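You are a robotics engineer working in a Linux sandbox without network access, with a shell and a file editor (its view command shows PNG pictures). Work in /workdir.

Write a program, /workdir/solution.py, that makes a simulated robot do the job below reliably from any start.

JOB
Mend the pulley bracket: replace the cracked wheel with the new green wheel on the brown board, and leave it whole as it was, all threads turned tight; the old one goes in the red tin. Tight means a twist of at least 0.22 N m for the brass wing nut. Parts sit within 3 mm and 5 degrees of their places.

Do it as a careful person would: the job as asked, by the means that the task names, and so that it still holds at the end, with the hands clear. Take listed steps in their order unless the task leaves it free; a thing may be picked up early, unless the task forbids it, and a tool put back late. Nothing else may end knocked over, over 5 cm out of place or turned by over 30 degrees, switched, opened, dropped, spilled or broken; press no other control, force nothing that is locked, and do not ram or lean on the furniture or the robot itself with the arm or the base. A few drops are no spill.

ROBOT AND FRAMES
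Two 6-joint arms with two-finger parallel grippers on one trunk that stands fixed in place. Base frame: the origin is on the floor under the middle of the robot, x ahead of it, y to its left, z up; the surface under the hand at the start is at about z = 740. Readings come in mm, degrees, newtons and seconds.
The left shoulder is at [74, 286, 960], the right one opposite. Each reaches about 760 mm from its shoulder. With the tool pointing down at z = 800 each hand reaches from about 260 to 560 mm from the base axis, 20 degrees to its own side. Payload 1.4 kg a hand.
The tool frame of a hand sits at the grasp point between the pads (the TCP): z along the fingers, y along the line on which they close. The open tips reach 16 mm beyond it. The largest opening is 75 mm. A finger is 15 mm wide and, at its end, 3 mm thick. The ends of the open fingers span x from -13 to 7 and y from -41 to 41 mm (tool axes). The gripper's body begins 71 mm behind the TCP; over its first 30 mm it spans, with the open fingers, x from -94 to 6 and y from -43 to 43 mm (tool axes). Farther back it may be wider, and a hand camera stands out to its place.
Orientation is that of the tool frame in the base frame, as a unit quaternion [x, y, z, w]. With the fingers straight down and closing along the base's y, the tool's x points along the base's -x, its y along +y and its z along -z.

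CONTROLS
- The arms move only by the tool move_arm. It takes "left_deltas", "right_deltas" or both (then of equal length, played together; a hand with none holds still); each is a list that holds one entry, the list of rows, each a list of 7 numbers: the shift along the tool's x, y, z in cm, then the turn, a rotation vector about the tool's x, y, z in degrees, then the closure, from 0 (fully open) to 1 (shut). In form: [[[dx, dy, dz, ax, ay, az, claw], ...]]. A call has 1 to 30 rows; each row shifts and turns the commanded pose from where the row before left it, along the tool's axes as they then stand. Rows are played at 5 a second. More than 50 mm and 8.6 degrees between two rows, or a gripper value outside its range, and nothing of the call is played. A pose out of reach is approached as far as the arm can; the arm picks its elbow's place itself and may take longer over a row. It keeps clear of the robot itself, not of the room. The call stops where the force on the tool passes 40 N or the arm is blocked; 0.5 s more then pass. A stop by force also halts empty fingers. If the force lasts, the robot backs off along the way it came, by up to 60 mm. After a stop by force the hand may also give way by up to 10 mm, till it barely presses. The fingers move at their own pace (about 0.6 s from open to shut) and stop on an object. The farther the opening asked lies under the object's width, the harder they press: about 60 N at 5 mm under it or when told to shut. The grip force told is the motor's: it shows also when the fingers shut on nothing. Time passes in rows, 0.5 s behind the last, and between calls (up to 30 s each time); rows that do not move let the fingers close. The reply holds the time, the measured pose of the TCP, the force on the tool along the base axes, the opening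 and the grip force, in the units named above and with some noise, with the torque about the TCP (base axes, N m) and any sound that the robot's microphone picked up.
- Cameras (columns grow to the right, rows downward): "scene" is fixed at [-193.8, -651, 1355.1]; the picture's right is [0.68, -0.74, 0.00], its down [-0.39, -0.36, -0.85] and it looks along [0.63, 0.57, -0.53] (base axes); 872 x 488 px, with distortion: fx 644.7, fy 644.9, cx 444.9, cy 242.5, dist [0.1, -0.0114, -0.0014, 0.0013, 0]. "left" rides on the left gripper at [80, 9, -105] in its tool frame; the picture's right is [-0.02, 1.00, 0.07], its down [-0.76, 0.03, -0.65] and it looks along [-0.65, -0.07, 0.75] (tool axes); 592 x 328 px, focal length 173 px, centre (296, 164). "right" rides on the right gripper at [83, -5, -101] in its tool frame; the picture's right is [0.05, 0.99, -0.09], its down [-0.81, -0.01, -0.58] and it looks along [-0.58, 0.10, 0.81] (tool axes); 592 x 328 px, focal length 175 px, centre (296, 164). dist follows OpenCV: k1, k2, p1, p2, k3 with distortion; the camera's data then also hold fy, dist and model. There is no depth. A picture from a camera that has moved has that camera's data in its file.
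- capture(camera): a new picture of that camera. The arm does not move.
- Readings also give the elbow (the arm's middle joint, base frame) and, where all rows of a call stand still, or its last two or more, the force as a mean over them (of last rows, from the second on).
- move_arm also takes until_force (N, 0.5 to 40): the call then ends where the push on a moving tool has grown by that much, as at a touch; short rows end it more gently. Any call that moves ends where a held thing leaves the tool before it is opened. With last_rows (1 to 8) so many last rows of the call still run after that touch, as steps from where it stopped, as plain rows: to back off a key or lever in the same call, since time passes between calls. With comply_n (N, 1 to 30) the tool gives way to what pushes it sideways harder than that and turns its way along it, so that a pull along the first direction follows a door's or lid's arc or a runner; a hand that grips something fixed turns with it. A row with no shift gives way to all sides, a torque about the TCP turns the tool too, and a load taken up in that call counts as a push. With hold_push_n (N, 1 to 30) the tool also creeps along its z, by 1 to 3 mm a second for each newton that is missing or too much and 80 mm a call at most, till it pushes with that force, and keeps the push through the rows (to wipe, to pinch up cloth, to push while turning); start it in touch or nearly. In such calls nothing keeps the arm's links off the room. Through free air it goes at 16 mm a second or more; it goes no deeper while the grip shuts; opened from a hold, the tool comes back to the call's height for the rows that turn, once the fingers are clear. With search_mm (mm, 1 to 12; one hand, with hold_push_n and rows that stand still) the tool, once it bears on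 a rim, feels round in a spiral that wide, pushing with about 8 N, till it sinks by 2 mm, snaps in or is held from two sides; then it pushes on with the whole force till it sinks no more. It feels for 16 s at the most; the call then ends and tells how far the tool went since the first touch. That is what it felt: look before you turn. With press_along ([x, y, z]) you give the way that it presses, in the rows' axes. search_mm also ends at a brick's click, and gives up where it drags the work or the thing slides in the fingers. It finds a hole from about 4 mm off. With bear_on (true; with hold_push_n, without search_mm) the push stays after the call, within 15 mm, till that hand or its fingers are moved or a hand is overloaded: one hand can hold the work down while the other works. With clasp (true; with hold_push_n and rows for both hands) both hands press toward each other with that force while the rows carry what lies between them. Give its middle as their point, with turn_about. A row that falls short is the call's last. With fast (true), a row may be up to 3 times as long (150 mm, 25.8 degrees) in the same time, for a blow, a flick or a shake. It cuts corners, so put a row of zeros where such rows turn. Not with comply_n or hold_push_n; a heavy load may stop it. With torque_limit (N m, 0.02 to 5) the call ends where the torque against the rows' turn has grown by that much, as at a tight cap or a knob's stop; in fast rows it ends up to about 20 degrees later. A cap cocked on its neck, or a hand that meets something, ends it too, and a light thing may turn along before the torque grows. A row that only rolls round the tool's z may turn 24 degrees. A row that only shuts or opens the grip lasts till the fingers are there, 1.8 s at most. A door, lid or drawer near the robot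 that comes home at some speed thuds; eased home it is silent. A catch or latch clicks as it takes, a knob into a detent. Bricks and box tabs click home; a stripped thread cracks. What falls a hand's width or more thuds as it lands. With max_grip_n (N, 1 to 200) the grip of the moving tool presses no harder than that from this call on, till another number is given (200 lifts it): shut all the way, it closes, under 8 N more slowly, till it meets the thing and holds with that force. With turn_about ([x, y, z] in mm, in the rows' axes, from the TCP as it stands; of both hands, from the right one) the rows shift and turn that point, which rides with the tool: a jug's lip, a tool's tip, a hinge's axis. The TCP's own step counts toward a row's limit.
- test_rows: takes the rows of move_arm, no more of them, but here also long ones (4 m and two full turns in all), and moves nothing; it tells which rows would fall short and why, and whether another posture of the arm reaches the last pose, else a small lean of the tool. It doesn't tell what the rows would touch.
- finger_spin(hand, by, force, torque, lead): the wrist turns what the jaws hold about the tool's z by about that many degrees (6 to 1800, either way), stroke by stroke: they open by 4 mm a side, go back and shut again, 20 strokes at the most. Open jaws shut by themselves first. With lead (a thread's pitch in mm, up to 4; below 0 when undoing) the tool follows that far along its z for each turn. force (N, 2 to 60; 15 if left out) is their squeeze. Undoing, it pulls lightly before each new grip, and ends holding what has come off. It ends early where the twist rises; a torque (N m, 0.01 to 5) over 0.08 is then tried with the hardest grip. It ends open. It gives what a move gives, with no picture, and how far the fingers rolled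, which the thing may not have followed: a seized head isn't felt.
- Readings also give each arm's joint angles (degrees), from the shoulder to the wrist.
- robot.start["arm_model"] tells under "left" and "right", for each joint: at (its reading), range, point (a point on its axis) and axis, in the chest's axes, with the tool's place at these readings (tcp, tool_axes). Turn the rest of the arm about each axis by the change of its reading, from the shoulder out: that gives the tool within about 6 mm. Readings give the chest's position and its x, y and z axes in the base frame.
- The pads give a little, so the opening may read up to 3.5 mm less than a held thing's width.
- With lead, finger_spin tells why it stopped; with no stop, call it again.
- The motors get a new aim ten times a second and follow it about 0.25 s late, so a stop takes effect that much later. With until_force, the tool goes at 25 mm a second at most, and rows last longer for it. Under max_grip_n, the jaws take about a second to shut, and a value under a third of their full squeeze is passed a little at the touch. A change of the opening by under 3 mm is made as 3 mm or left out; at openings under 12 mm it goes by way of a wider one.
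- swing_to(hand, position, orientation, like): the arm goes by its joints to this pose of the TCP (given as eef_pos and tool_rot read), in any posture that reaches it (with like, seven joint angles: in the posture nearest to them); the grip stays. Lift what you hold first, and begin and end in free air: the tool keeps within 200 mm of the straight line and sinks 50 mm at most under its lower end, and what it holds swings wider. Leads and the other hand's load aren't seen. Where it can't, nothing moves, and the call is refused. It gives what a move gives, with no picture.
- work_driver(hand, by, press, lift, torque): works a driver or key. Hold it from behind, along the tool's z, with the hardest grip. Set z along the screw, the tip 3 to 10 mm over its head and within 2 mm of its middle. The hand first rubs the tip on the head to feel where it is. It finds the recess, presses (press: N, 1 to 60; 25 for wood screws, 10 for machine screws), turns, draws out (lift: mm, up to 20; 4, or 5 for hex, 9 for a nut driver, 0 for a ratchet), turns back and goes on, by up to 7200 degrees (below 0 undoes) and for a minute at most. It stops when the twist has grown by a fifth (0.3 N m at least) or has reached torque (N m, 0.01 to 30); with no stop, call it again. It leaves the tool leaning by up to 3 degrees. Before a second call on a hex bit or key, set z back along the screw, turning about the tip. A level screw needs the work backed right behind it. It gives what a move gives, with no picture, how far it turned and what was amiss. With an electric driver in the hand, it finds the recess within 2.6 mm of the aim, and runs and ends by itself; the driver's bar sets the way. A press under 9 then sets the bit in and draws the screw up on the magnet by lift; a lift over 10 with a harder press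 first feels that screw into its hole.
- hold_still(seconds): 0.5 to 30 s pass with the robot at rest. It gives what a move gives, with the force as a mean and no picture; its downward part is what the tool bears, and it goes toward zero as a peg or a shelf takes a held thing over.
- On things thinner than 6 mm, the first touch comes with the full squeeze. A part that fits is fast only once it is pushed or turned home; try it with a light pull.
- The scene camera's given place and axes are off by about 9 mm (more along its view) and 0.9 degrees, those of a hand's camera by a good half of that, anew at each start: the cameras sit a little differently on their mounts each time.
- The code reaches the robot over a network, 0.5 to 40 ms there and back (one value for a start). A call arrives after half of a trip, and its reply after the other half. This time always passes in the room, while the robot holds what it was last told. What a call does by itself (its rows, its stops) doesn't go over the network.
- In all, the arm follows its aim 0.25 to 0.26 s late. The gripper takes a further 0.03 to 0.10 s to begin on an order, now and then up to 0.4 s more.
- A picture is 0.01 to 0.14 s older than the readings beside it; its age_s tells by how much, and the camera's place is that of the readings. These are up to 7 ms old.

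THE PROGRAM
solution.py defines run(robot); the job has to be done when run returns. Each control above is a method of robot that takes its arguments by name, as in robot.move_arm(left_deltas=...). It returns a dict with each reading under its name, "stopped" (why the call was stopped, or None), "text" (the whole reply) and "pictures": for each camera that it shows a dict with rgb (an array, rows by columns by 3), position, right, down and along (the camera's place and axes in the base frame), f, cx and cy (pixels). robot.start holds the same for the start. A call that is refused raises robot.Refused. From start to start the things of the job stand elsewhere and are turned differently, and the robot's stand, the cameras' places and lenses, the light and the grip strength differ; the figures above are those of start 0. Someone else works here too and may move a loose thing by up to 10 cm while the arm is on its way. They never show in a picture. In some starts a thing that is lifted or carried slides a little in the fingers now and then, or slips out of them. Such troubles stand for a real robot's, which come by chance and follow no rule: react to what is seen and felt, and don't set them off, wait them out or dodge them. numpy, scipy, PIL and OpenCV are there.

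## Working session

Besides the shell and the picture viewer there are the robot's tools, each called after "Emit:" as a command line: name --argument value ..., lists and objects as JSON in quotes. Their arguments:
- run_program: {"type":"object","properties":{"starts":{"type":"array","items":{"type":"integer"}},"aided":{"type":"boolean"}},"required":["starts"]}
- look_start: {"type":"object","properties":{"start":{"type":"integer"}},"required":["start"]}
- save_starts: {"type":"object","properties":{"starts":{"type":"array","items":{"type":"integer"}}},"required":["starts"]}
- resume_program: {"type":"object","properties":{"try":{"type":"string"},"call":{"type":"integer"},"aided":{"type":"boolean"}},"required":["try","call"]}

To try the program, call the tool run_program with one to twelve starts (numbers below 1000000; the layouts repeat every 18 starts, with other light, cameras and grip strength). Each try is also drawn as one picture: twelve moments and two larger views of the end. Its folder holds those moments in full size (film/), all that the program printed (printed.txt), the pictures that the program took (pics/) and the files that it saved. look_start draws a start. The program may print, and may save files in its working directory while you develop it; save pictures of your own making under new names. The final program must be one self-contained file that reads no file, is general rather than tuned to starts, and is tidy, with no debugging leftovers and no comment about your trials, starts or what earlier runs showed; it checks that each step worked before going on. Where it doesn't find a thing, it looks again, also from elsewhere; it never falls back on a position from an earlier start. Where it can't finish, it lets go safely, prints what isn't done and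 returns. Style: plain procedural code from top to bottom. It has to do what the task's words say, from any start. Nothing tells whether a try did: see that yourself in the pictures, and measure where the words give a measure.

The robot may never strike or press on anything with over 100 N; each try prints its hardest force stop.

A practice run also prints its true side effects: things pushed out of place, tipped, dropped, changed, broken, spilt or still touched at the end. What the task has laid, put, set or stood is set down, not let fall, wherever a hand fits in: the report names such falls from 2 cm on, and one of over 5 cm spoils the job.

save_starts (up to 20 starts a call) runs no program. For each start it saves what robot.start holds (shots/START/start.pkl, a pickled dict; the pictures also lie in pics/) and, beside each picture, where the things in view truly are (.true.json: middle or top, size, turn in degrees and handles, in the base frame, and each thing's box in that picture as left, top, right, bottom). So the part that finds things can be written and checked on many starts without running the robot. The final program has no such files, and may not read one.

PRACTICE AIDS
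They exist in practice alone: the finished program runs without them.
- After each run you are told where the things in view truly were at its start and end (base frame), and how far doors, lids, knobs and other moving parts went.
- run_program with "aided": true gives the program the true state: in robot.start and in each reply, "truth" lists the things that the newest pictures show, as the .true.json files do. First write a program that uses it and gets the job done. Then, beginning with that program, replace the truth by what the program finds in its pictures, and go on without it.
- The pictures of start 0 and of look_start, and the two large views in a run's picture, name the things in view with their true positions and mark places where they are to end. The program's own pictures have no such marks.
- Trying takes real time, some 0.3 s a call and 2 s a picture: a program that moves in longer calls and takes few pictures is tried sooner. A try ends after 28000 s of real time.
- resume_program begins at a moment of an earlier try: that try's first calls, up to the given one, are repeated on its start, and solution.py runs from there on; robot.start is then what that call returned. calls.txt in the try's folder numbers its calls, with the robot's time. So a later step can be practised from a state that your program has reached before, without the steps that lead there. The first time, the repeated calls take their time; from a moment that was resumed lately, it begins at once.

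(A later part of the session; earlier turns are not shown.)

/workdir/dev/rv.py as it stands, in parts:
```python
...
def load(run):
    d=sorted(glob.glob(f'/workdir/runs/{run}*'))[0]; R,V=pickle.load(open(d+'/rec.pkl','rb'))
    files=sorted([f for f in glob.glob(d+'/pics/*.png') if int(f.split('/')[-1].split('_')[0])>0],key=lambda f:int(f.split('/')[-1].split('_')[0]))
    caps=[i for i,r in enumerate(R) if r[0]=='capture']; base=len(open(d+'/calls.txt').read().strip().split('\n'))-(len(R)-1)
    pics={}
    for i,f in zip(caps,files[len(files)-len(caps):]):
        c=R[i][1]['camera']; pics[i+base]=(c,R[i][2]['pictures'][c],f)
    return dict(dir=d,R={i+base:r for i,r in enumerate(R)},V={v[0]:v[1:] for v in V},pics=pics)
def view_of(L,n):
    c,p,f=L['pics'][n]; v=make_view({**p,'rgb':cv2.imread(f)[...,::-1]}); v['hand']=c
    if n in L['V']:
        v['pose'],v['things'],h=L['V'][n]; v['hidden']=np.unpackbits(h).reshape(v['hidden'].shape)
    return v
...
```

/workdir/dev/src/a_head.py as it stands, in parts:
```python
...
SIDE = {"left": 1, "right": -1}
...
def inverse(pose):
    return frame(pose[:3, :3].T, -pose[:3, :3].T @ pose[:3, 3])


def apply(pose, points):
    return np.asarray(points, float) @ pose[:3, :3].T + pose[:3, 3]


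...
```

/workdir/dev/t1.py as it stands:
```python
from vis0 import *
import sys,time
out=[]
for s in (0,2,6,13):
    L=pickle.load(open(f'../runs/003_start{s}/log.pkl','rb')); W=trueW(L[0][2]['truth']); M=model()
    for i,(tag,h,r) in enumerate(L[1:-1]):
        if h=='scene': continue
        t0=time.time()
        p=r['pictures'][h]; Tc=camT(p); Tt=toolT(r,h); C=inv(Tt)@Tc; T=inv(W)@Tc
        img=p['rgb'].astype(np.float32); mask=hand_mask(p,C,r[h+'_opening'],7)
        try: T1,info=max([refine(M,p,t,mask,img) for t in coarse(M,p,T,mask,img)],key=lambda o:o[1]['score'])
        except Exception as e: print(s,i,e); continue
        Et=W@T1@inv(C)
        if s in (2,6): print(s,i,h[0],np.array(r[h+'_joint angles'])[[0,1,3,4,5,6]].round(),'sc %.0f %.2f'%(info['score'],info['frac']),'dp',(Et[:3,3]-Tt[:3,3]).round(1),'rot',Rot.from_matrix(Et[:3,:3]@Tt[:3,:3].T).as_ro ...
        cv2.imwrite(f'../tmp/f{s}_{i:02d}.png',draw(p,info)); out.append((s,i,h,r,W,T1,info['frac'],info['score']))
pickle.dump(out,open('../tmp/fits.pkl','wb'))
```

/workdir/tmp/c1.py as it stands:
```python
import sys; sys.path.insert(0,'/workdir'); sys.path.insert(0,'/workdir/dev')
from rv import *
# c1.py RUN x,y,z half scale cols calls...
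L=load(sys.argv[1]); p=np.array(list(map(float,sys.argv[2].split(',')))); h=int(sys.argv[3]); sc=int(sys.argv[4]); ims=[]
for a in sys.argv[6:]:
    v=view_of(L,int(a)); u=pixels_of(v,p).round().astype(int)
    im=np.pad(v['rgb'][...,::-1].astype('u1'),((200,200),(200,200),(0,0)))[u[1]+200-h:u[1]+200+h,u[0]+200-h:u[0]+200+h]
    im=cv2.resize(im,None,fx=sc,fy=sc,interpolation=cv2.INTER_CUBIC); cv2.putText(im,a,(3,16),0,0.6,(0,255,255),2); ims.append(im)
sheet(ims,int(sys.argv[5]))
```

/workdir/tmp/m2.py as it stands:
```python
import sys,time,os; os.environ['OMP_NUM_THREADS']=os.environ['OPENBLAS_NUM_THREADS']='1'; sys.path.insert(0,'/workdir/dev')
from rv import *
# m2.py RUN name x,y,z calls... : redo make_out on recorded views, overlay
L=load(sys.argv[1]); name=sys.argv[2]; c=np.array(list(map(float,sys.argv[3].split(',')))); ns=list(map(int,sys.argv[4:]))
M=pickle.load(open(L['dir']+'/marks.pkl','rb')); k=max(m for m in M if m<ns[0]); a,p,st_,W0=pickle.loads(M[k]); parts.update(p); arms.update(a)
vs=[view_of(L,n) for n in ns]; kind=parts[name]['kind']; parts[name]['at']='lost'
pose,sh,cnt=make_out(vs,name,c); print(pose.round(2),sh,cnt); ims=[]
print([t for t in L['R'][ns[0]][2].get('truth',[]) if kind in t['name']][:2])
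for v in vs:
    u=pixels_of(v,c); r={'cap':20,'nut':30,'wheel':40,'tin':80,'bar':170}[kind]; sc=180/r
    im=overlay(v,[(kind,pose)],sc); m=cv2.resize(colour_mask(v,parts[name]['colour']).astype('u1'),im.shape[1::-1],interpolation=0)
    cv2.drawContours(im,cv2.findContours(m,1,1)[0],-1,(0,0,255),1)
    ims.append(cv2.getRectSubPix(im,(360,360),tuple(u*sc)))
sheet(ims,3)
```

Emit:
run_program --starts '[42,44,47,40,41,45,43,46]' --aided true

```text
start 42: the program ran to its end; ended at 370 s after 317 calls; force stops 0; side effects: none; picture: runs/021_start42/film.png
truly, at the start (base frame, mm): green wheel middle [420.0, 265.0, 768.0], turned -76.0 degrees; green wheel middle [435.0, 201.0, 768.0], turned -76.0 degrees; green wheel middle [587.0, -78.0, 760.0], turned 26.0 degrees; green wheel middle [467.0, 73.0, 768.0], turned -76.0 degrees; keeper bar middle [443.0, 169.0, 782.0], turned -76.0 degrees; brass wing nut middle [407.0, 320.0, 796.0], turned -76.0 degrees; thread cap middle [407.0, 320.0, 819.0], turned -76.0 degrees; brass wing nut middle [480.0, 18.0, 796.0], turned -76.0 degrees; thread cap middle [480.0, 18.0, 819.0], turned -76.0 degrees; cracked wheel middle [451.0, 137.0, 768.0], turned -76.0 degrees; red tin top [331.0, 521.0, 758.0], turned 64.0 degrees; hall door lever middle [409.0, -620.0, 1027.0], turned to -0.0 degrees (shut 0.0, open 40.0); washing line bracket middle [443.0, 169.0, 789.0], turned -76.0 degrees; brown board middle [404.0, 160.0, 753.0], turned -76.0 degrees; red tin middle [331.0, 521.0, 769.0], turned 64.0 degrees; hall door middle [128.0, -688.0, 1005.0], turned to 0.0 degrees (shut 0.0, open 100.0)
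truly, at the end (base frame, mm): green wheel middle [420.0, 265.0, 768.0], turned -76.0 degrees; green wheel middle [435.0, 201.0, 768.0], turned -76.0 degrees; green wheel middle [587.0, -78.0, 760.0], turned 26.0 degrees; green wheel middle [467.0, 73.0, 768.0], turned -76.0 degrees; keeper bar middle [443.0, 169.0, 782.0], turned -76.0 degrees; brass wing nut middle [407.0, 320.0, 796.0], turned -76.0 degrees; thread cap middle [293.0, 289.0, 762.0], turned -70.0 degrees; brass wing nut middle [480.0, 18.0, 796.0], turned -76.0 degrees; thread cap middle [372.0, -49.0, 763.0], turned -54.0 degrees; cracked wheel middle [451.0, 137.0, 768.0], turned -76.0 degrees; red tin top [331.0, 520.0, 758.0], turned 64.0 degrees; red tin middle [331.0, 520.0, 769.0], turned 64.0 degrees; washing line bracket middle [443.0, 169.0, 789.0], turned -76.0 degrees; brown board middle [404.0, 160.0, 753.0], turned -76.0 degrees; pulley bracket leaflet middle [631.0, 218.0, 879.0], turned -75.0 degrees
truly, parts that move: hall door lever turns from 0 (shut) to 40 (open) degrees: -0 at the start, -0 to -0 on the way, -0 at the end; hall door turns from 0 (shut) to 100 (open) degrees: 0 at the start, 0 to 0 on the way, 0 at the end
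Gave up because a move was cut short.
Not done: again, again, undo the right nut, again, again, again, undo the left nut, again, again, again

start 44: the program ran to its end; ended at 370 s after 315 calls; force stops 0; side effects: none; picture: runs/021_start44/film.png
truly, at the start (base frame, mm): green wheel middle [455.0, 168.0, 768.0], turned -87.0 degrees; green wheel middle [458.0, 102.0, 768.0], turned -87.0 degrees; green wheel middle [479.0, -275.0, 762.0], turned 173.0 degrees; green wheel middle [464.0, -30.0, 768.0], turned -87.0 degrees; keeper bar middle [460.0, 69.0, 781.0], turned -87.0 degrees; brass wing nut middle [453.0, 224.0, 795.0], turned -87.0 degrees; thread cap middle [453.0, 224.0, 818.0], turned -87.0 degrees; brass wing nut middle [467.0, -86.0, 795.0], turned -87.0 degrees; thread cap middle [467.0, -86.0, 818.0], turned -87.0 degrees; cracked wheel middle [461.0, 36.0, 768.0], turned -87.0 degrees; red tin top [398.0, 396.0, 758.0], turned 101.0 degrees; hall door lever middle [274.0, -699.0, 1026.0], turned to -0.0 degrees (shut 0.0, open 40.0); washing line bracket middle [460.0, 69.0, 789.0], turned -87.0 degrees; brown board middle [420.0, 67.0, 753.0], turned -87.0 degrees; red tin middle [398.0, 396.0, 769.0], turned 101.0 degrees; hall door middle [-14.0, -712.0, 1005.0], turned to 0.0 degrees (shut 0.0, open 100.0)
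truly, at the end (base frame, mm): green wheel middle [455.0, 168.0, 768.0], turned -87.0 degrees; green wheel middle [458.0, 102.0, 768.0], turned -87.0 degrees; green wheel middle [479.0, -275.0, 762.0], turned 173.0 degrees; green wheel middle [464.0, -30.0, 768.0], turned -88.0 degrees; keeper bar middle [459.0, 69.0, 781.0], turned -87.0 degrees; brass wing nut middle [453.0, 224.0, 795.0], turned -87.0 degrees; thread cap middle [453.0, 224.0, 818.0], turned -87.0 degrees; brass wing nut middle [466.0, -86.0, 795.0], turned -87.0 degrees; thread cap middle [304.0, -186.0, 753.0], turned 86.0 degrees; cracked wheel middle [461.0, 36.0, 768.0], turned -87.0 degrees; red tin top [398.0, 396.0, 758.0], turned 101.0 degrees; red tin middle [398.0, 396.0, 769.0], turned 101.0 degrees; washing line bracket middle [459.0, 69.0, 789.0], turned -87.0 degrees; brown board middle [420.0, 67.0, 753.0], turned -87.0 degrees; pulley bracket leaflet middle [665.0, 93.0, 878.0], turned -93.0 degrees
truly, parts that move: hall door lever turns from 0 (shut) to 40 (open) degrees: -0 at the start, -0 to -0 on the way, -0 at the end; hall door turns from 0 (shut) to 100 (open) degrees: 0 at the start, 0 to 0 on the way, 0 at the end
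Gave up because a move was cut short.
Not done: again, pull the left cap off, again, again, again, undo the right nut, again, again, again, undo the left nut, again, again, again

start 47: the program ran to its end; ended at 560 s after 504 calls; force stops 0; side effects: pulley cap2 on the floor; picture: runs/021_start47/film.png
truly, at the start (base frame, mm): green wheel middle [484.0, 6.0, 769.0], turned -103.0 degrees; green wheel middle [470.0, -58.0, 769.0], turned -103.0 degrees; green wheel middle [321.0, -408.0, 763.0], turned 89.0 degrees; green wheel middle [441.0, -187.0, 769.0], turned -103.0 degrees; keeper bar middle [462.0, -91.0, 783.0], turned -103.0 degrees; brass wing nut middle [496.0, 61.0, 797.0], turned -103.0 degrees; thread cap middle [496.0, 61.0, 820.0], turned -103.0 degrees; brass wing nut middle [429.0, -242.0, 797.0], turned -103.0 degrees; thread cap middle [429.0, -242.0, 820.0], turned -103.0 degrees; cracked wheel middle [455.0, -123.0, 769.0], turned -103.0 degrees; red tin top [534.0, 236.0, 759.0], turned -115.0 degrees; brown board middle [423.0, -82.0, 754.0], turned -103.0 degrees; washing line bracket middle [462.0, -91.0, 790.0], turned -103.0 degrees; red tin middle [534.0, 236.0, 770.0], turned -115.0 degrees; pulley bracket leaflet middle [659.0, -100.0, 880.0], turned -101.0 degrees
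truly, at the end (base frame, mm): green wheel middle [484.0, 6.0, 769.0], turned -103.0 degrees; green wheel middle [470.0, -58.0, 769.0], turned -103.0 degrees; green wheel middle [321.0, -408.0, 763.0], turned 89.0 degrees; green wheel middle [441.0, -187.0, 769.0], turned -103.0 degrees; keeper bar middle [462.0, -91.0, 783.0], turned -103.0 degrees; brass wing nut middle [496.0, 61.0, 797.0], turned -103.0 degrees; thread cap middle [496.0, 61.0, 820.0], turned -103.0 degrees; brass wing nut middle [429.0, -242.0, 797.0], turned -103.0 degrees; cracked wheel middle [455.0, -123.0, 769.0], turned -103.0 degrees; red tin top [534.0, 236.0, 759.0], turned -115.0 degrees; red tin middle [534.0, 236.0, 770.0], turned -115.0 degrees; washing line bracket middle [462.0, -91.0, 790.0], turned -103.0 degrees; brown board middle [423.0, -82.0, 754.0], turned -103.0 degrees; pulley bracket leaflet middle [682.0, -96.0, 880.0], turned -97.0 degrees
Gave up because the right cap was not found.
Not done: again, again, pull the left cap off, again, again, again, undo the right nut, again, again, again, undo the left nut, again, again, again

start 40: the program ran to its end; ended at 219 s after 184 calls; force stops 0; side effects: none; picture: runs/021_start40/film.png
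truly, at the start (base frame, mm): green wheel middle [536.0, 59.0, 770.0], turned -90.0 degrees; green wheel middle [536.0, -7.0, 770.0], turned -90.0 degrees; green wheel middle [473.0, -303.0, 764.0], turned -73.0 degrees; green wheel middle [536.0, -139.0, 770.0], turned -90.0 degrees; keeper bar middle [536.0, -40.0, 783.0], turned -90.0 degrees; brass wing nut middle [536.0, 115.0, 797.0], turned -90.0 degrees; thread cap middle [536.0, 115.0, 820.0], turned -90.0 degrees; brass wing nut middle [537.0, -195.0, 797.0], turned -90.0 degrees; thread cap middle [537.0, -195.0, 820.0], turned -90.0 degrees; cracked wheel middle [536.0, -73.0, 770.0], turned -90.0 degrees; red tin top [502.0, 317.0, 760.0], turned -158.0 degrees; washing line bracket middle [536.0, -40.0, 791.0], turned -90.0 degrees; hall door lever middle [319.0, -799.0, 1028.0], turned to -0.0 degrees (shut 0.0, open 40.0); brown board middle [496.0, -40.0, 755.0], turned -90.0 degrees; red tin middle [502.0, 317.0, 771.0], turned -158.0 degrees; hall door middle [31.0, -800.0, 1007.0], turned to 0.0 degrees (shut 0.0, open 100.0)
truly, at the end (base frame, mm): green wheel middle [536.0, 59.0, 770.0], turned -90.0 degrees; green wheel middle [536.0, -7.0, 770.0], turned -90.0 degrees; green wheel middle [473.0, -303.0, 764.0], turned -73.0 degrees; green wheel middle [536.0, -139.0, 770.0], turned -90.0 degrees; keeper bar middle [536.0, -40.0, 783.0], turned -90.0 degrees; brass wing nut middle [535.0, 115.0, 797.0], turned -90.0 degrees; thread cap middle [535.0, 115.0, 820.0], turned -90.0 degrees; brass wing nut middle [536.0, -195.0, 797.0], turned -90.0 degrees; thread cap middle [461.0, -230.0, 763.0], turned 102.0 degrees; cracked wheel middle [536.0, -73.0, 770.0], turned -90.0 degrees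; red tin middle [502.0, 318.0, 771.0], turned -158.0 degrees; washing line bracket middle [536.0, -40.0, 791.0], turned -90.0 degrees; brown board middle [496.0, -40.0, 755.0], turned -90.0 degrees; pulley bracket leaflet middle [740.0, -60.0, 880.0], turned -92.0 degrees
truly, parts that move: hall door lever turns from 0 (shut) to 40 (open) degrees: -0 at the start, -0 to -0 on the way, -0 at the end; hall door turns from 0 (shut) to 100 (open) degrees: 0 at the start, 0 to 0 on the way, 0 at the end
Gave up because something lay under the fingers.
Not done: again, again, pull the left cap off, again, again, again, undo the right nut, again, again, again, undo the left nut, again, again, again

start 41: the program ran to its end; ended at 393 s after 355 calls; force stops 0; side effects: none; picture: runs/021_start41/film.png
truly, at the start (base frame, mm): green wheel middle [510.0, 110.0, 766.0], turned -84.0 degrees; green wheel middle [517.0, 45.0, 766.0], turned -84.0 degrees; green wheel middle [525.0, -279.0, 760.0], turned -47.0 degrees; green wheel middle [530.0, -87.0, 766.0], turned -84.0 degrees; keeper bar middle [520.0, 12.0, 780.0], turned -84.0 degrees; brass wing nut middle [505.0, 166.0, 794.0], turned -84.0 degrees; thread cap middle [505.0, 166.0, 816.0], turned -84.0 degrees; brass wing nut middle [536.0, -142.0, 794.0], turned -84.0 degrees; thread cap middle [536.0, -142.0, 816.0], turned -84.0 degrees; cracked wheel middle [524.0, -21.0, 766.0], turned -84.0 degrees; red tin top [451.0, 342.0, 756.0], turned -95.0 degrees; red tin middle [451.0, 342.0, 767.0], turned -95.0 degrees; hall door middle [90.0, -794.0, 1003.0], turned to 0.0 degrees (shut 0.0, open 100.0)
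truly, at the end (base frame, mm): green wheel middle [510.0, 110.0, 766.0], turned -84.0 degrees; green wheel middle [517.0, 45.0, 766.0], turned -84.0 degrees; green wheel middle [525.0, -279.0, 760.0], turned -47.0 degrees; green wheel middle [530.0, -87.0, 766.0], turned -84.0 degrees; keeper bar middle [520.0, 12.0, 780.0], turned -84.0 degrees; brass wing nut middle [505.0, 166.0, 794.0], turned -84.0 degrees; thread cap middle [505.0, 166.0, 816.0], turned -84.0 degrees; brass wing nut middle [536.0, -142.0, 794.0], turned -84.0 degrees; thread cap middle [536.0, -142.0, 816.0], turned -84.0 degrees; cracked wheel middle [524.0, -21.0, 766.0], turned -84.0 degrees; red tin top [451.0, 342.0, 756.0], turned -95.0 degrees; red tin middle [451.0, 342.0, 767.0], turned -95.0 degrees; washing line bracket middle [520.0, 12.0, 787.0], turned -84.0 degrees; brown board middle [480.0, 8.0, 751.0], turned -84.0 degrees; pulley bracket leaflet middle [731.0, -17.0, 877.0], turned -78.0 degrees
truly, parts that move: hall door turns from 0 (shut) to 100 (open) degrees: 0 at the start, 0 to 0 on the way, 0 at the end; hall door lever turns from 0 (shut) to 40 (open) degrees: -0 at the start, -0 to -0 on the way, -0 at the end
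Gave up because the tin was not found.
Not done: pull the right cap off, again, again, again, pull the left cap off, again, again, again, undo the right nut, again, again, again, undo the left nut, again, again, again

start 45: the program ran to its end; ended at 253 s after 195 calls; force stops 0; side effects: none; picture: runs/021_start45/film.png
truly, at the start (base frame, mm): green wheel middle [464.0, 154.0, 762.0], turned -90.0 degrees; green wheel middle [464.0, 88.0, 762.0], turned -90.0 degrees; green wheel middle [538.0, -216.0, 754.0], turned -116.0 degrees; green wheel middle [463.0, -44.0, 762.0], turned -90.0 degrees; keeper bar middle [463.0, 55.0, 775.0], turned -90.0 degrees; brass wing nut middle [464.0, 210.0, 789.0], turned -90.0 degrees; thread cap middle [464.0, 210.0, 812.0], turned -90.0 degrees; brass wing nut middle [463.0, -100.0, 789.0], turned -90.0 degrees; thread cap middle [463.0, -100.0, 812.0], turned -90.0 degrees; cracked wheel middle [463.0, 22.0, 762.0], turned -90.0 degrees; red tin top [426.0, 403.0, 752.0], turned 14.0 degrees; washing line bracket middle [463.0, 55.0, 783.0], turned -90.0 degrees; brown board middle [423.0, 55.0, 747.0], turned -90.0 degrees; red tin middle [426.0, 403.0, 763.0], turned 14.0 degrees; pulley bracket leaflet middle [655.0, 83.0, 872.0], turned -89.0 degrees; hall door middle [-49.0, -701.0, 999.0], turned to 0.0 degrees (shut 0.0, open 100.0)
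truly, at the end (base frame, mm): green wheel middle [464.0, 154.0, 762.0], turned -90.0 degrees; green wheel middle [463.0, 88.0, 762.0], turned -90.0 degrees; green wheel middle [538.0, -216.0, 754.0], turned -116.0 degrees; green wheel middle [463.0, -44.0, 762.0], turned -90.0 degrees; keeper bar middle [463.0, 55.0, 775.0], turned -90.0 degrees; brass wing nut middle [464.0, 210.0, 789.0], turned -90.0 degrees; thread cap middle [464.0, 210.0, 812.0], turned -90.0 degrees; brass wing nut middle [462.0, -100.0, 789.0], turned -90.0 degrees; thread cap middle [400.0, -126.0, 756.0], turned -50.0 degrees; cracked wheel middle [463.0, 22.0, 762.0], turned -90.0 degrees; red tin middle [426.0, 403.0, 763.0], turned 14.0 degrees; washing line bracket middle [463.0, 55.0, 783.0], turned -90.0 degrees; brown board middle [423.0, 55.0, 747.0], turned -90.0 degrees; pulley bracket leaflet middle [655.0, 83.0, 872.0], turned -89.0 degrees
truly, parts that move: hall door turns from 0 (shut) to 100 (open) degrees: 0 at the start, 0 to 0 on the way, 0 at the end
Gave up because the right cap is no longer where it was.
Not done: again, again, again, pull the left cap off, again, again, again, undo the right nut, again, again, again, undo the left nut, again, again, again

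start 43: the program ran to its end; ended at 193 s after 164 calls; force stops 0; side effects: none; picture: runs/021_start43/film.png
truly, at the start (base frame, mm): green wheel middle [469.0, 52.0, 760.0], turned -92.0 degrees; green wheel middle [466.0, -14.0, 760.0], turned -92.0 degrees; green wheel middle [494.0, -427.0, 754.0], turned -2.0 degrees; green wheel middle [461.0, -146.0, 760.0], turned -92.0 degrees; keeper bar middle [465.0, -47.0, 773.0], turned -92.0 degrees; brass wing nut middle [471.0, 108.0, 787.0], turned -92.0 degrees; thread cap middle [471.0, 108.0, 810.0], turned -92.0 degrees; brass wing nut middle [459.0, -202.0, 787.0], turned -92.0 degrees; thread cap middle [459.0, -202.0, 810.0], turned -92.0 degrees; cracked wheel middle [463.0, -80.0, 760.0], turned -92.0 degrees; red tin top [460.0, 314.0, 750.0], turned 90.0 degrees; washing line bracket middle [465.0, -47.0, 781.0], turned -92.0 degrees; brown board middle [425.0, -45.0, 745.0], turned -92.0 degrees; red tin middle [460.0, 314.0, 761.0], turned 90.0 degrees; hall door middle [-72.0, -786.0, 997.0], turned to 0.0 degrees (shut 0.0, open 100.0)
truly, at the end (base frame, mm): green wheel middle [468.0, 52.0, 760.0], turned -92.0 degrees; green wheel middle [466.0, -14.0, 760.0], turned -92.0 degrees; green wheel middle [494.0, -426.0, 754.0], turned -2.0 degrees; green wheel middle [461.0, -145.0, 760.0], turned -92.0 degrees; keeper bar middle [464.0, -47.0, 773.0], turned -92.0 degrees; brass wing nut middle [471.0, 108.0, 787.0], turned -92.0 degrees; thread cap middle [471.0, 108.0, 810.0], turned -92.0 degrees; brass wing nut middle [458.0, -201.0, 787.0], turned -92.0 degrees; thread cap middle [397.0, -204.0, 753.0], turned -108.0 degrees; cracked wheel middle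 [463.0, -79.0, 760.0], turned -92.0 degrees; red tin middle [459.0, 315.0, 761.0], turned 90.0 degrees; washing line bracket middle [465.0, -47.0, 781.0], turned -92.0 degrees; brown board middle [425.0, -45.0, 745.0], turned -92.0 degrees; pulley bracket leaflet middle [669.0, 8.0, 870.0], turned -94.0 degrees
truly, parts that move: hall door turns from 0 (shut) to 100 (open) degrees: 0 at the start, 0 to 0 on the way, 0 at the end
Gave up because something lay under the fingers.
Not done: again, again, again, pull the left cap off, again, again, again, undo the right nut, again, again, again, undo the left nut, again, again, again

start 46: the program ran to its end; ended at 461 s after 429 calls; force stops 0; side effects: none; picture: runs/021_start46/film.png
truly, at the start (base frame, mm): green wheel middle [451.0, 174.0, 757.0], turned -76.0 degrees; green wheel middle [468.0, 110.0, 757.0], turned -76.0 degrees; green wheel middle [547.0, -268.0, 751.0], turned -103.0 degrees; green wheel middle [500.0, -18.0, 757.0], turned -76.0 degrees; keeper bar middle [476.0, 78.0, 771.0], turned -76.0 degrees; brass wing nut middle [438.0, 228.0, 785.0], turned -76.0 degrees; thread cap middle [438.0, 228.0, 808.0], turned -76.0 degrees; brass wing nut middle [514.0, -72.0, 785.0], turned -76.0 degrees; thread cap middle [514.0, -72.0, 808.0], turned -76.0 degrees; cracked wheel middle [484.0, 46.0, 757.0], turned -76.0 degrees; red tin top [353.0, 405.0, 747.0], turned -35.0 degrees; washing line bracket middle [476.0, 78.0, 778.0], turned -76.0 degrees; red tin middle [353.0, 405.0, 758.0], turned -35.0 degrees; brown board middle [437.0, 68.0, 742.0], turned -76.0 degrees; hall door middle [170.0, -783.0, 994.0], turned to 0.0 degrees (shut 0.0, open 100.0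); pulley bracket leaflet middle [667.0, 101.0, 868.0], turned -78.0 degrees
truly, at the end (base frame, mm): green wheel middle [451.0, 174.0, 757.0], turned -76.0 degrees; green wheel middle [467.0, 110.0, 757.0], turned -76.0 degrees; green wheel middle [547.0, -268.0, 751.0], turned -103.0 degrees; green wheel middle [500.0, -18.0, 757.0], turned -76.0 degrees; keeper bar middle [476.0, 78.0, 771.0], turned -76.0 degrees; brass wing nut middle [438.0, 228.0, 785.0], turned -76.0 degrees; thread cap middle [438.0, 228.0, 808.0], turned -76.0 degrees; brass wing nut middle [514.0, -72.0, 785.0], turned -76.0 degrees; thread cap middle [493.0, -83.0, 758.0], turned -56.0 degrees; cracked wheel middle [484.0, 46.0, 757.0], turned -76.0 degrees; red tin top [353.0, 405.0, 747.0], turned -35.0 degrees; red tin middle [353.0, 405.0, 758.0], turned -35.0 degrees; washing line bracket middle [476.0, 78.0, 778.0], turned -76.0 degrees; brown board middle [437.0, 68.0, 742.0], turned -76.0 degrees; pulley bracket leaflet middle [667.0, 101.0, 868.0], turned -78.0 degrees
truly, parts that move: hall door turns from 0 (shut) to 100 (open) degrees: 0 at the start, 0 to 0 on the way, 0 at the end
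Gave up because the right cap was not found.
Not done: again, again, pull the left cap off, again, again, again, undo the right nut, again, again, again, undo the left nut, again, again, again
```

```bash
cd /workdir; cat > dev/lf <<'E'
#!/bin/bash
# lf RUN before after: recovery lines round the first real trouble
W=${W:-140} /workdir/dev/lr $1 ${4:-0} 99999 'DROP|DRAG|TROUBLE|>>|examine|choose|\] see|\] grip |\] lay|STOWED' | awk '{k=$0; sub(/^[0-9]+ /,"",k); if(k!=p)print; p=k}' | grep -a -m1 -B${2:-6} -A${3:-4} TROUBLE
E
chmod +x dev/lf; for s in 42 44 40 45 43; do echo == $s; dev/lf 021_start$s 6 3; done; echo; dev/lr 021_start41 0 80 | head
```

```text
== 42
245 see lcap 0.77 26 [-116.5 192.6 -0. ] y128 t0 err [0. -0.2 -0.5] -0 T0
249 grip lcap 13.80 0.94 [-116.4 191.8 -0. ] y128 t0 err [0.3 -0. -0.5] -0 T0 [0.1 0.1 -11.7]
252 DROP lcap 0.47 [([-120.7, -195.1, 9. , 22.4, 0. ]), ([-119.1, 156.4, 8. , 1.4, 88. ])]
264 examine lcap [-117. 156. 6.] 1.00 79 [-109.7 156.5 7.4] y-175 t90 err [0.9 -0.2 -0.6] 0 T88
265 choose llcap 3 [(0.2, 1, 34)]
266 >> lhand out of reach, approached as far as the arm can: row 6 (row 6: the arm would meet the robot's body; short by 3.0 mm and 0.0 degr
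266 !!TROUBLE a move was cut short
269 choose llcap 3 [(0.2, 1, 34)]
270 >> lhand out of reach, approached as far as the arm can: row 6 (row 6: the arm would meet the robot's body; short by 9.0 mm and 0.0 degr
270 !!TROUBLE a move was cut short
== 44
20 examine tin [-47. 329. 20.] 0.59 326 [-47. 329.3 -2.6] y-82 t0 err [0.2 -0.1 -2.6] -1 T0
68 !!TROUBLE the tin was not found
78 examine tin [-46. 329. 20.] 0.63 362 [-47.4 329.4 0. ] y99 t0 err [-0.3 -0.1 0. ] 1 T0
86 examine new wheel [6. -345. 11.] 1.00 321 [3.8 -344.4 0. ] y-156 t0 err [0.3 0.1 0. ] -0 T0
87 choose rrcap 1 [(7.7, 0, 15)]
== 40
95 grip rcap 14.00 0.55 [-104. -188.6 0. ] y168 t0 err [-0.9 -0.9 0.5] -0 T0 [0.7 0.3 -10.2]
98 DROP rcap 0.17 [([-76.1, -188.8, 7. , -170.2, 88. ]), ([-1. , 155. , 64. , -0.2, 0. ])]
110 examine rcap [-76. -190. 6.] 0.86 71 [-84.5 -191.1 7.5] y-156 t90 err [-0. -0.9 0.5] 0 T88
111 choose rrcap 1 [(1.2, 9, -10)]
113 see rcap 0.91 28 [-84.2 -190.9 7.5] y-165 t90 err [0.3 -0.7 0.5] 0 T88
116 see rcap 0.92 31 [-84.2 -190.9 7.5] y-166 t90 err [0.3 -0.7 0.5] 0 T88
116 !!TROUBLE something lay under the fingers
119 choose rrcap 1 [(1.3, 9, -10)]
121 see rcap 0.94 29 [-84.2 -190.7 7.5] y-166 t90 err [0.3 -0.7 0.5] 0 T88
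124 see rcap 0.88 31 [-84.3 -190.8 7.5] y-166 t90 err [0.2 -0.7 0.5] 0 T88
== 45
75 grip rcap 13.90 0.64 [-120.7 -195.8 -0. ] y29 t0 err [0.2 -0.4 0.5] -0 T0 [0.7 0.7 -10. ]
78 DROP rcap 0.79 [([-69.9, -181.2, 8. , 29.2, 0. ]), ([0. , 155. , 64. , 0.2, 0. ])]
90 examine rcap [-68. -182. 6.] 1.00 78 [-69.1 -181.6 -0. ] y131 t0 err [0.8 -0.4 0.5] -0 T0
91 choose rrcap 1 [(3.5, 27, 15)]
93 see rcap 0.72 22 [-68.5 -181.3 -0. ] y130 t0 err [1.4 -0.1 0.5] -0 T0
95 see rcap 0.29 9 [-69.2 -181.6 -0. ] y130 t0 err [0.7 -0.4 0.5] -0 T0
95 !!TROUBLE the rcap is no longer where it was
105 examine rcap [-68. -182. 6.] 1.00 78 [-69.1 -181.6 -0. ] y4 t0 err [0.8 -0.4 0.5] -0 T0
106 choose rrcap 1 [(3.5, 27, 15)]
108 see rcap 0.77 23 [-69.2 -181.5 -0. ] y4 t0 err [0.7 -0.3 0.5] -0 T0
== 43
72 grip rcap 14.00 0.85 [-120. -195.6 -0. ] y14 t0 err [0.6 -0.8 0.5] -0 T0 [-0.3 -0.2 -10.6]
75 DROP rcap 0.12 [([-63.8, -160.6, 7. , -19.8, 88. ]), ([0. , 155.1, 64. , 0.2, 0. ])]
87 examine rcap [-63. -160. 6.] 0.94 79 [-71.3 -157.8 7.4] y150 t90 err [0.5 -0. 0.4] -0 T88
88 choose rrcap 7 [(2.4, -19, 0)]
90 see rcap 0.88 30 [-71.4 -158.1 7.4] y148 t90 err [0.5 -0.2 0.4] -0 T88
92 see rcap 0.80 32 [-71.3 -158.1 7.4] y132 t90 err [0.5 -0.2 0.4] -0 T88
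92 !!TROUBLE something lay under the fingers
95 choose rrcap 7 [(2.7, -18, 0)]
97 see rcap 0.92 32 [-70.9 -158.1 7.4] y74 t90 err [0.9 -0.2 0.4] -0 T88
99 see rcap 0.85 33 [-71.2 -158. 7.4] y117 t90 err [0.6 -0.2 0.4] -0 T88

14 patch tin [-36. 336. 20.] 0.71
20 examine tin [-36. 336. 20.] 0.53 282 [-35.3 335.6 0. ] y79 t0 err [0.8 0.2 0. ] -0 T0
22 patch tin [-35. 333. 20.] 4.96
24 patch tin [-34. 336. 20.] 0.71
26 patch tin [-33. 338. 20.] 0.77
28 patch tin [-36. 336. 20.] 0.94
30 patch tin [-33. 337. 20.] 6.01
32 patch tin [-34. 335. 20.] 0.70
52 patch tin [-222. 98. 12.] 46.79
60 patch tin [-221. -3. 12.] 47.20
```

```bash
cd /workdir; grep -a -h "examine tin\|examine new" runs/02[01]_*/log.txt | cut -d']' -f2-3 | awk '{printf "%s %s %s; ", $2, $(NF-4), $(NF-3)}' >/dev/null; grep -a -h -o "examine tin \[[^]]*\] [0-9.]* [0-9]*" runs/02[01]_*/log.txt | awk '{printf "%s ", $(NF-1)}'; echo; grep -a -h -o "see tin [0-9.]*" runs/019_*/log.txt | awk '{printf "%s ", $3}'; echo; python3 tmp/t1.py 021_start40 right 114 115 123; python3 tmp/t1.py 021_start43 right 89 91 98; python3 tmp/m2.py 021_start41 tin -36,336,20 16 18 20 | head -4; cat > tmp/t2.py <<'E'
import sys; sys.path.insert(0,'/workdir/dev')
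from rv import *
L=load(sys.argv[1]); M=pickle.load(open(L['dir']+'/marks.pkl','rb')); a,p,st_,W0=pickle.loads(M[max(M)]); ims=[]
for n in map(int,sys.argv[2:]):
    v=view_of(L,n); H=v['pose']@inverse(a[v['hand']]['mount']); print(n,H[:3,3].round(1),H[2,:3].round(2),'stud in hand',apply(inverse(H),[0,SIDE[v['hand']]*155,63.5]).round(1))
E
python3 tmp/t2.py 021_start40 116 124;  python3 tmp/t2.py 021_start43 92 99
```

```text
0.80 0.76 0.74 0.67 0.69 0.80 0.77 0.53 0.52 0.53 0.51 0.54 0.53 0.73 0.69 0.59 0.63 0.63 0.67 0.65 
0.85 0.85 0.53 0.52 0.64 0.69 0.95 0.70 0.49 0.66 0.62 0.74 0.77 0.65 0.71 0.78 0.79 0.81 0.79 0.80 0.82 0.86 0.87 0.88 0.91 
114 F [ 6.8  1.2 -1.5] T [ 0.06 -0.   -0.07] [10.4, 58.7, 0.0, 60.5, 69.3, 90.5, -0.1]
115 F [ 1.4 -1.4 18.9] T [ 0.67 -1.34 -0.03] [10.4, 59.7, 0.0, 61.9, 66.4, 89.9, -0.5]
123 F [-4.5 -1.7 18.6] T [ 0.61 -1.32  0.01] [10.3, 60.0, 0.0, 61.3, 67.2, 89.6, -0.1]
89 F [-0.5  0.5  1.2] T [ 0.   -0.04  0.  ] [11.0, 36.3, 0.0, 101.6, 41.5, 88.5, 34.2]
91 F [-4.5 -2.3 22.6] T [ 0.23 -1.46 -0.21] [11.1, 38.5, 0.0, 102.4, 38.8, 88.1, 33.8]
98 F [-5.7 -2.  24.6] T [ 0.16 -1.57 -0.14] [10.9, 38.8, 0.0, 102.0, 39.1, 87.6, 33.1]
[[ -0.19   0.98   0.   -35.29]
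 [ -0.98  -0.19  -0.   335.56]
 [ -0.    -0.     1.     0.02]
 [  0.     0.     0.     1.  ]] 0.5308824476341201 282.4881767348341
116 [ -72.6 -188.3   22. ] [ 0.16  0.01 -0.99] stud in hand [-69.5  21.1 -53.2]
124 [ -73.8 -187.3   22.4] [ 0.17  0.02 -0.99] stud in hand [-70.   20.6 -53.4]
92 [ -60.7 -161.6   21.3] [ 0.01  0.   -1.  ] stud in hand [-55.   26.  -42.5]
99 [ -60.4 -160.6   21. ] [ 0.01  0.01 -1.  ] stud in hand [-55.1  24.7 -43. ]
```

View /workdir/tmp/v.png

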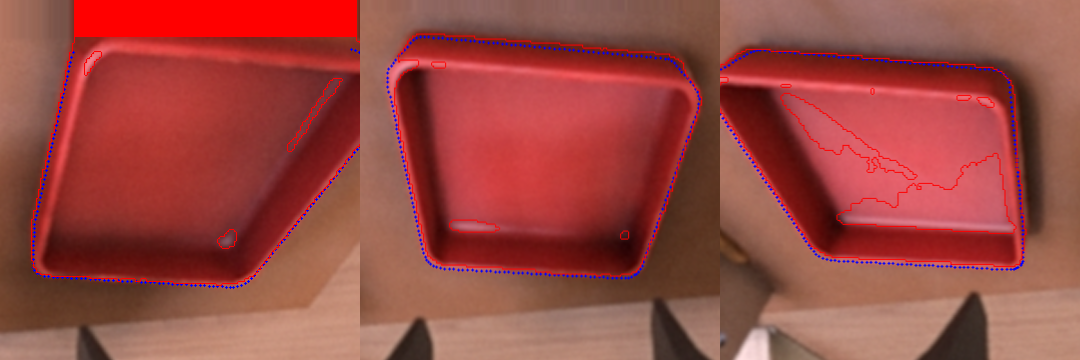

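```bash
cd /workdir; python3 tmp/c1.py 021_start45 -69,-181,8 30 6 3 93 95 110; cp tmp/v.png tmp/v1.png; python3 tmp/c1.py 021_start46 -22,-160,14 40 4 4 $(grep -a "look right" runs/021_start46/log.txt | awk -F'[][ ]' '$2>103{print $2}' | head -8); python3 -c "
import cv2,numpy as np
a,b=cv2.imread('tmp/v1.png'),cv2.imread('tmp/v.png'); a=cv2.resize(a,(960,320)); cv2.imwrite('tmp/v.png',np.vstack([np.pad(a,((0,0),(0,320),(0,0))),b]))"; dev/lf 021_start44 8 3 90; dev/lr 021_start46 70 190 | head -24;  dev/lr 021_start45 110 160 | head -14; dev/lr 021_start40 124 160 | head -8
```

```text
108 grip rcap 14.00 0.82 [0.4 -154.9 55.5] y0 t0 err [1.4 0.2 0. ] -0 T0 [0.6 0.1 -11.2]
115 >> stopped in row 10 (rhand): the held thing lthe tool
115 !!TROUBLE a move was cut short
127 examine rcap [-45. -188. 7.] 1.00 80 [-38.2 -189.4 7.4] y-175 t90 err [0.9 0. 0.4] 0 T90
128 choose rrcap 3 [(0.2, -9, 35)]
130 see rcap 0.95 28 [-38.5 -189.2 7.4] y-176 t90 err [0.6 0.3 0.4] 0 T90
71 see rcap 0.80 30 [-120.6 -195.8 -0. ] y12 t0 err [0.1 -0.5 -0.5] 0 T0
73 see rcap 0.83 36 [-120.8 -195.8 -0. ] y7 t0 err [-0.1 -0.5 -0.5] -0 T0
77 grip rcap 13.90 0.88 [-119.9 -195.9 -0. ] y7 t0 err [1. 0.4 -0.5] -0 T0 [0.4 -0. -11.1]
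80 DROP rcap 0.53 [([-41.3, -167. , 9. , 16.8, 0. ]), ([-0. , 154.7, 65. , -0.2, 0. ])]
90 patch rcap [-37. -166. 6.] 0.45
96 examine rcap [-37. -166. 6.] 0.98 93 [-40.5 -166.9 -0. ] y120 t0 err [0.8 0.1 -0.5] -0 T0
97 choose rrcap 1 [(1.6, 12, 15)]
97 choose rrcap 1 [(1.6, 12, 15)]
99 see rcap 0.80 30 [-40.6 -167.1 -0. ] y118 t0 err [0.7 -0.1 -0.5] -0 T0
102 see rcap 0.57 24 [-40.5 -166.8 -0. ] y117 t0 err [0.8 0.2 -0.5] -0 T0
104 grip rcap 13.90 0.90 [-39.4 -166.8 -0. ] y117 t0 err [0.9 0.4 -0.5] -0 T0 [0.1 0.1 -11.2]
106 lay rcap [-119.2 -195.6 13.7] y117 t0 err [0.6 -0. -0.8] -0 T0
114 see rcap 0.82 30 [-120.3 -196.3 -0. ] y117 t0 err [0.6 0. -0.5] -0 T0
114 STOWED rcap [-120.3 -196.3 -0. ] y117 t0 err [0.6 0. -0.5] -0 T0
115 choose rrcap 1 [(3.5, 11, 15)]
115 choose rrcap 1 [(3.5, 11, 15)]
117 see rcap 0.85 32 [-120.4 -196.3 -0. ] y117 t0 err [0.5 -0. -0.5] -0 T0
119 see rcap 0.62 26 [-121.2 -196.6 -0. ] y118 t0 err [-0.3 -0.3 -0.5] -0 T0
121 grip rcap 13.90 1.00 [-120.2 -196.3 -0. ] y118 t0 err [0.7 -0. -0.5] -0 T0 [0.3 0.1 -12. ]
124 DROP rcap 0.21 [([-23.1, -160.2, 15. , 19.8, 0. ]), ([-0. , 154.7, 65. , -0.2, 0. ])]
148 patch rcap [186. -206. -1.] 0.58
154 examine rcap [186. -206. -1.] 0.26 94 [55. -201.1 96.9] y-27 t40 err [83.5 -40.6 88.4] -0 T0
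158 patch rcap [204. -129. -1.] 1.26
162 examine rcap [204. -129. -1.] 0.00 0 
111 see rcap 0.24 8 [-69.3 -181.9 -0. ] y3 t0 err [0.6 -0.7 0.5] -0 T0
111 !!TROUBLE the rcap is no longer where it was
115 patch rcap [-68. -182. 6.] 1.37
121 examine rcap [-68. -182. 6.] 1.00 78 [-69.2 -181.5 -0. ] y-85 t0 err [0.7 -0.3 0.5] 0 T0
122 choose rrcap 1 [(3.5, 27, 15)]
122 choose lrcap 5 [(-79.7, -105, 24)]
122 choose rrcap 1 [(5.6, 0, 15)]
131 DRAG rcap [-69.2 -181.5 -0. ] y-85 t0 err [-2.3 -0.3 0.5] 0 T0
133 patch rcap [-61. -184. 7.] 0.84
139 examine rcap [-61. -184. 7.] 1.00 79 [-66. -181.5 -0. ] y77 t0 err [0.9 -0.3 0.5] 0 T0
140 choose rrcap 1 [(3.5, 27, 15)]
140 choose rrcap 1 [(3.5, 27, 15)]
142 see rcap 0.71 21 [-66.1 -181.4 -0. ] y77 t0 err [0.8 -0.2 0.5] 0 T0
145 see rcap 0.27 9 [-66.2 -181.8 -0. ] y77 t0 err [0.7 -0.6 0.5] 0 T0
124 see rcap 0.88 31 [-84.3 -190.8 7.5] y-166 t90 err [0.2 -0.7 0.5] 0 T88
124 !!TROUBLE something lay under the fingers
127 choose rrcap 1 [(1.2, 9, -10)]
127 choose lrcap 0 []
127 choose rrcap 1 [(10.0, 0, 15)]
135 DRAG rcap [-84.3 -190.8 7.5] y-166 t90 err [2.2 0.2 0.5] 0 T88
137 patch rcap [-78. -190. 6.] 1.27
143 examine rcap [-78. -190. 6.] 0.87 71 [-86. -191.6 7.5] y-148 t90 err [0.5 -0.4 0.5] 0 T88Traceback (most recent call last):
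  File "/workdir/tmp/c1.py", line 6, in <module>
    v=view_of(L,int(a)); u=pixels_of(v,p).round().astype(int)
  File "/workdir/dev/rv.py", line 14, in view_of
    c,p,f=L['pics'][n]; v=make_view({**p,'rgb':cv2.imread(f)[...,::-1]}); v['hand']=c
          ~~~~~~~~~^^^
KeyError: 110
```

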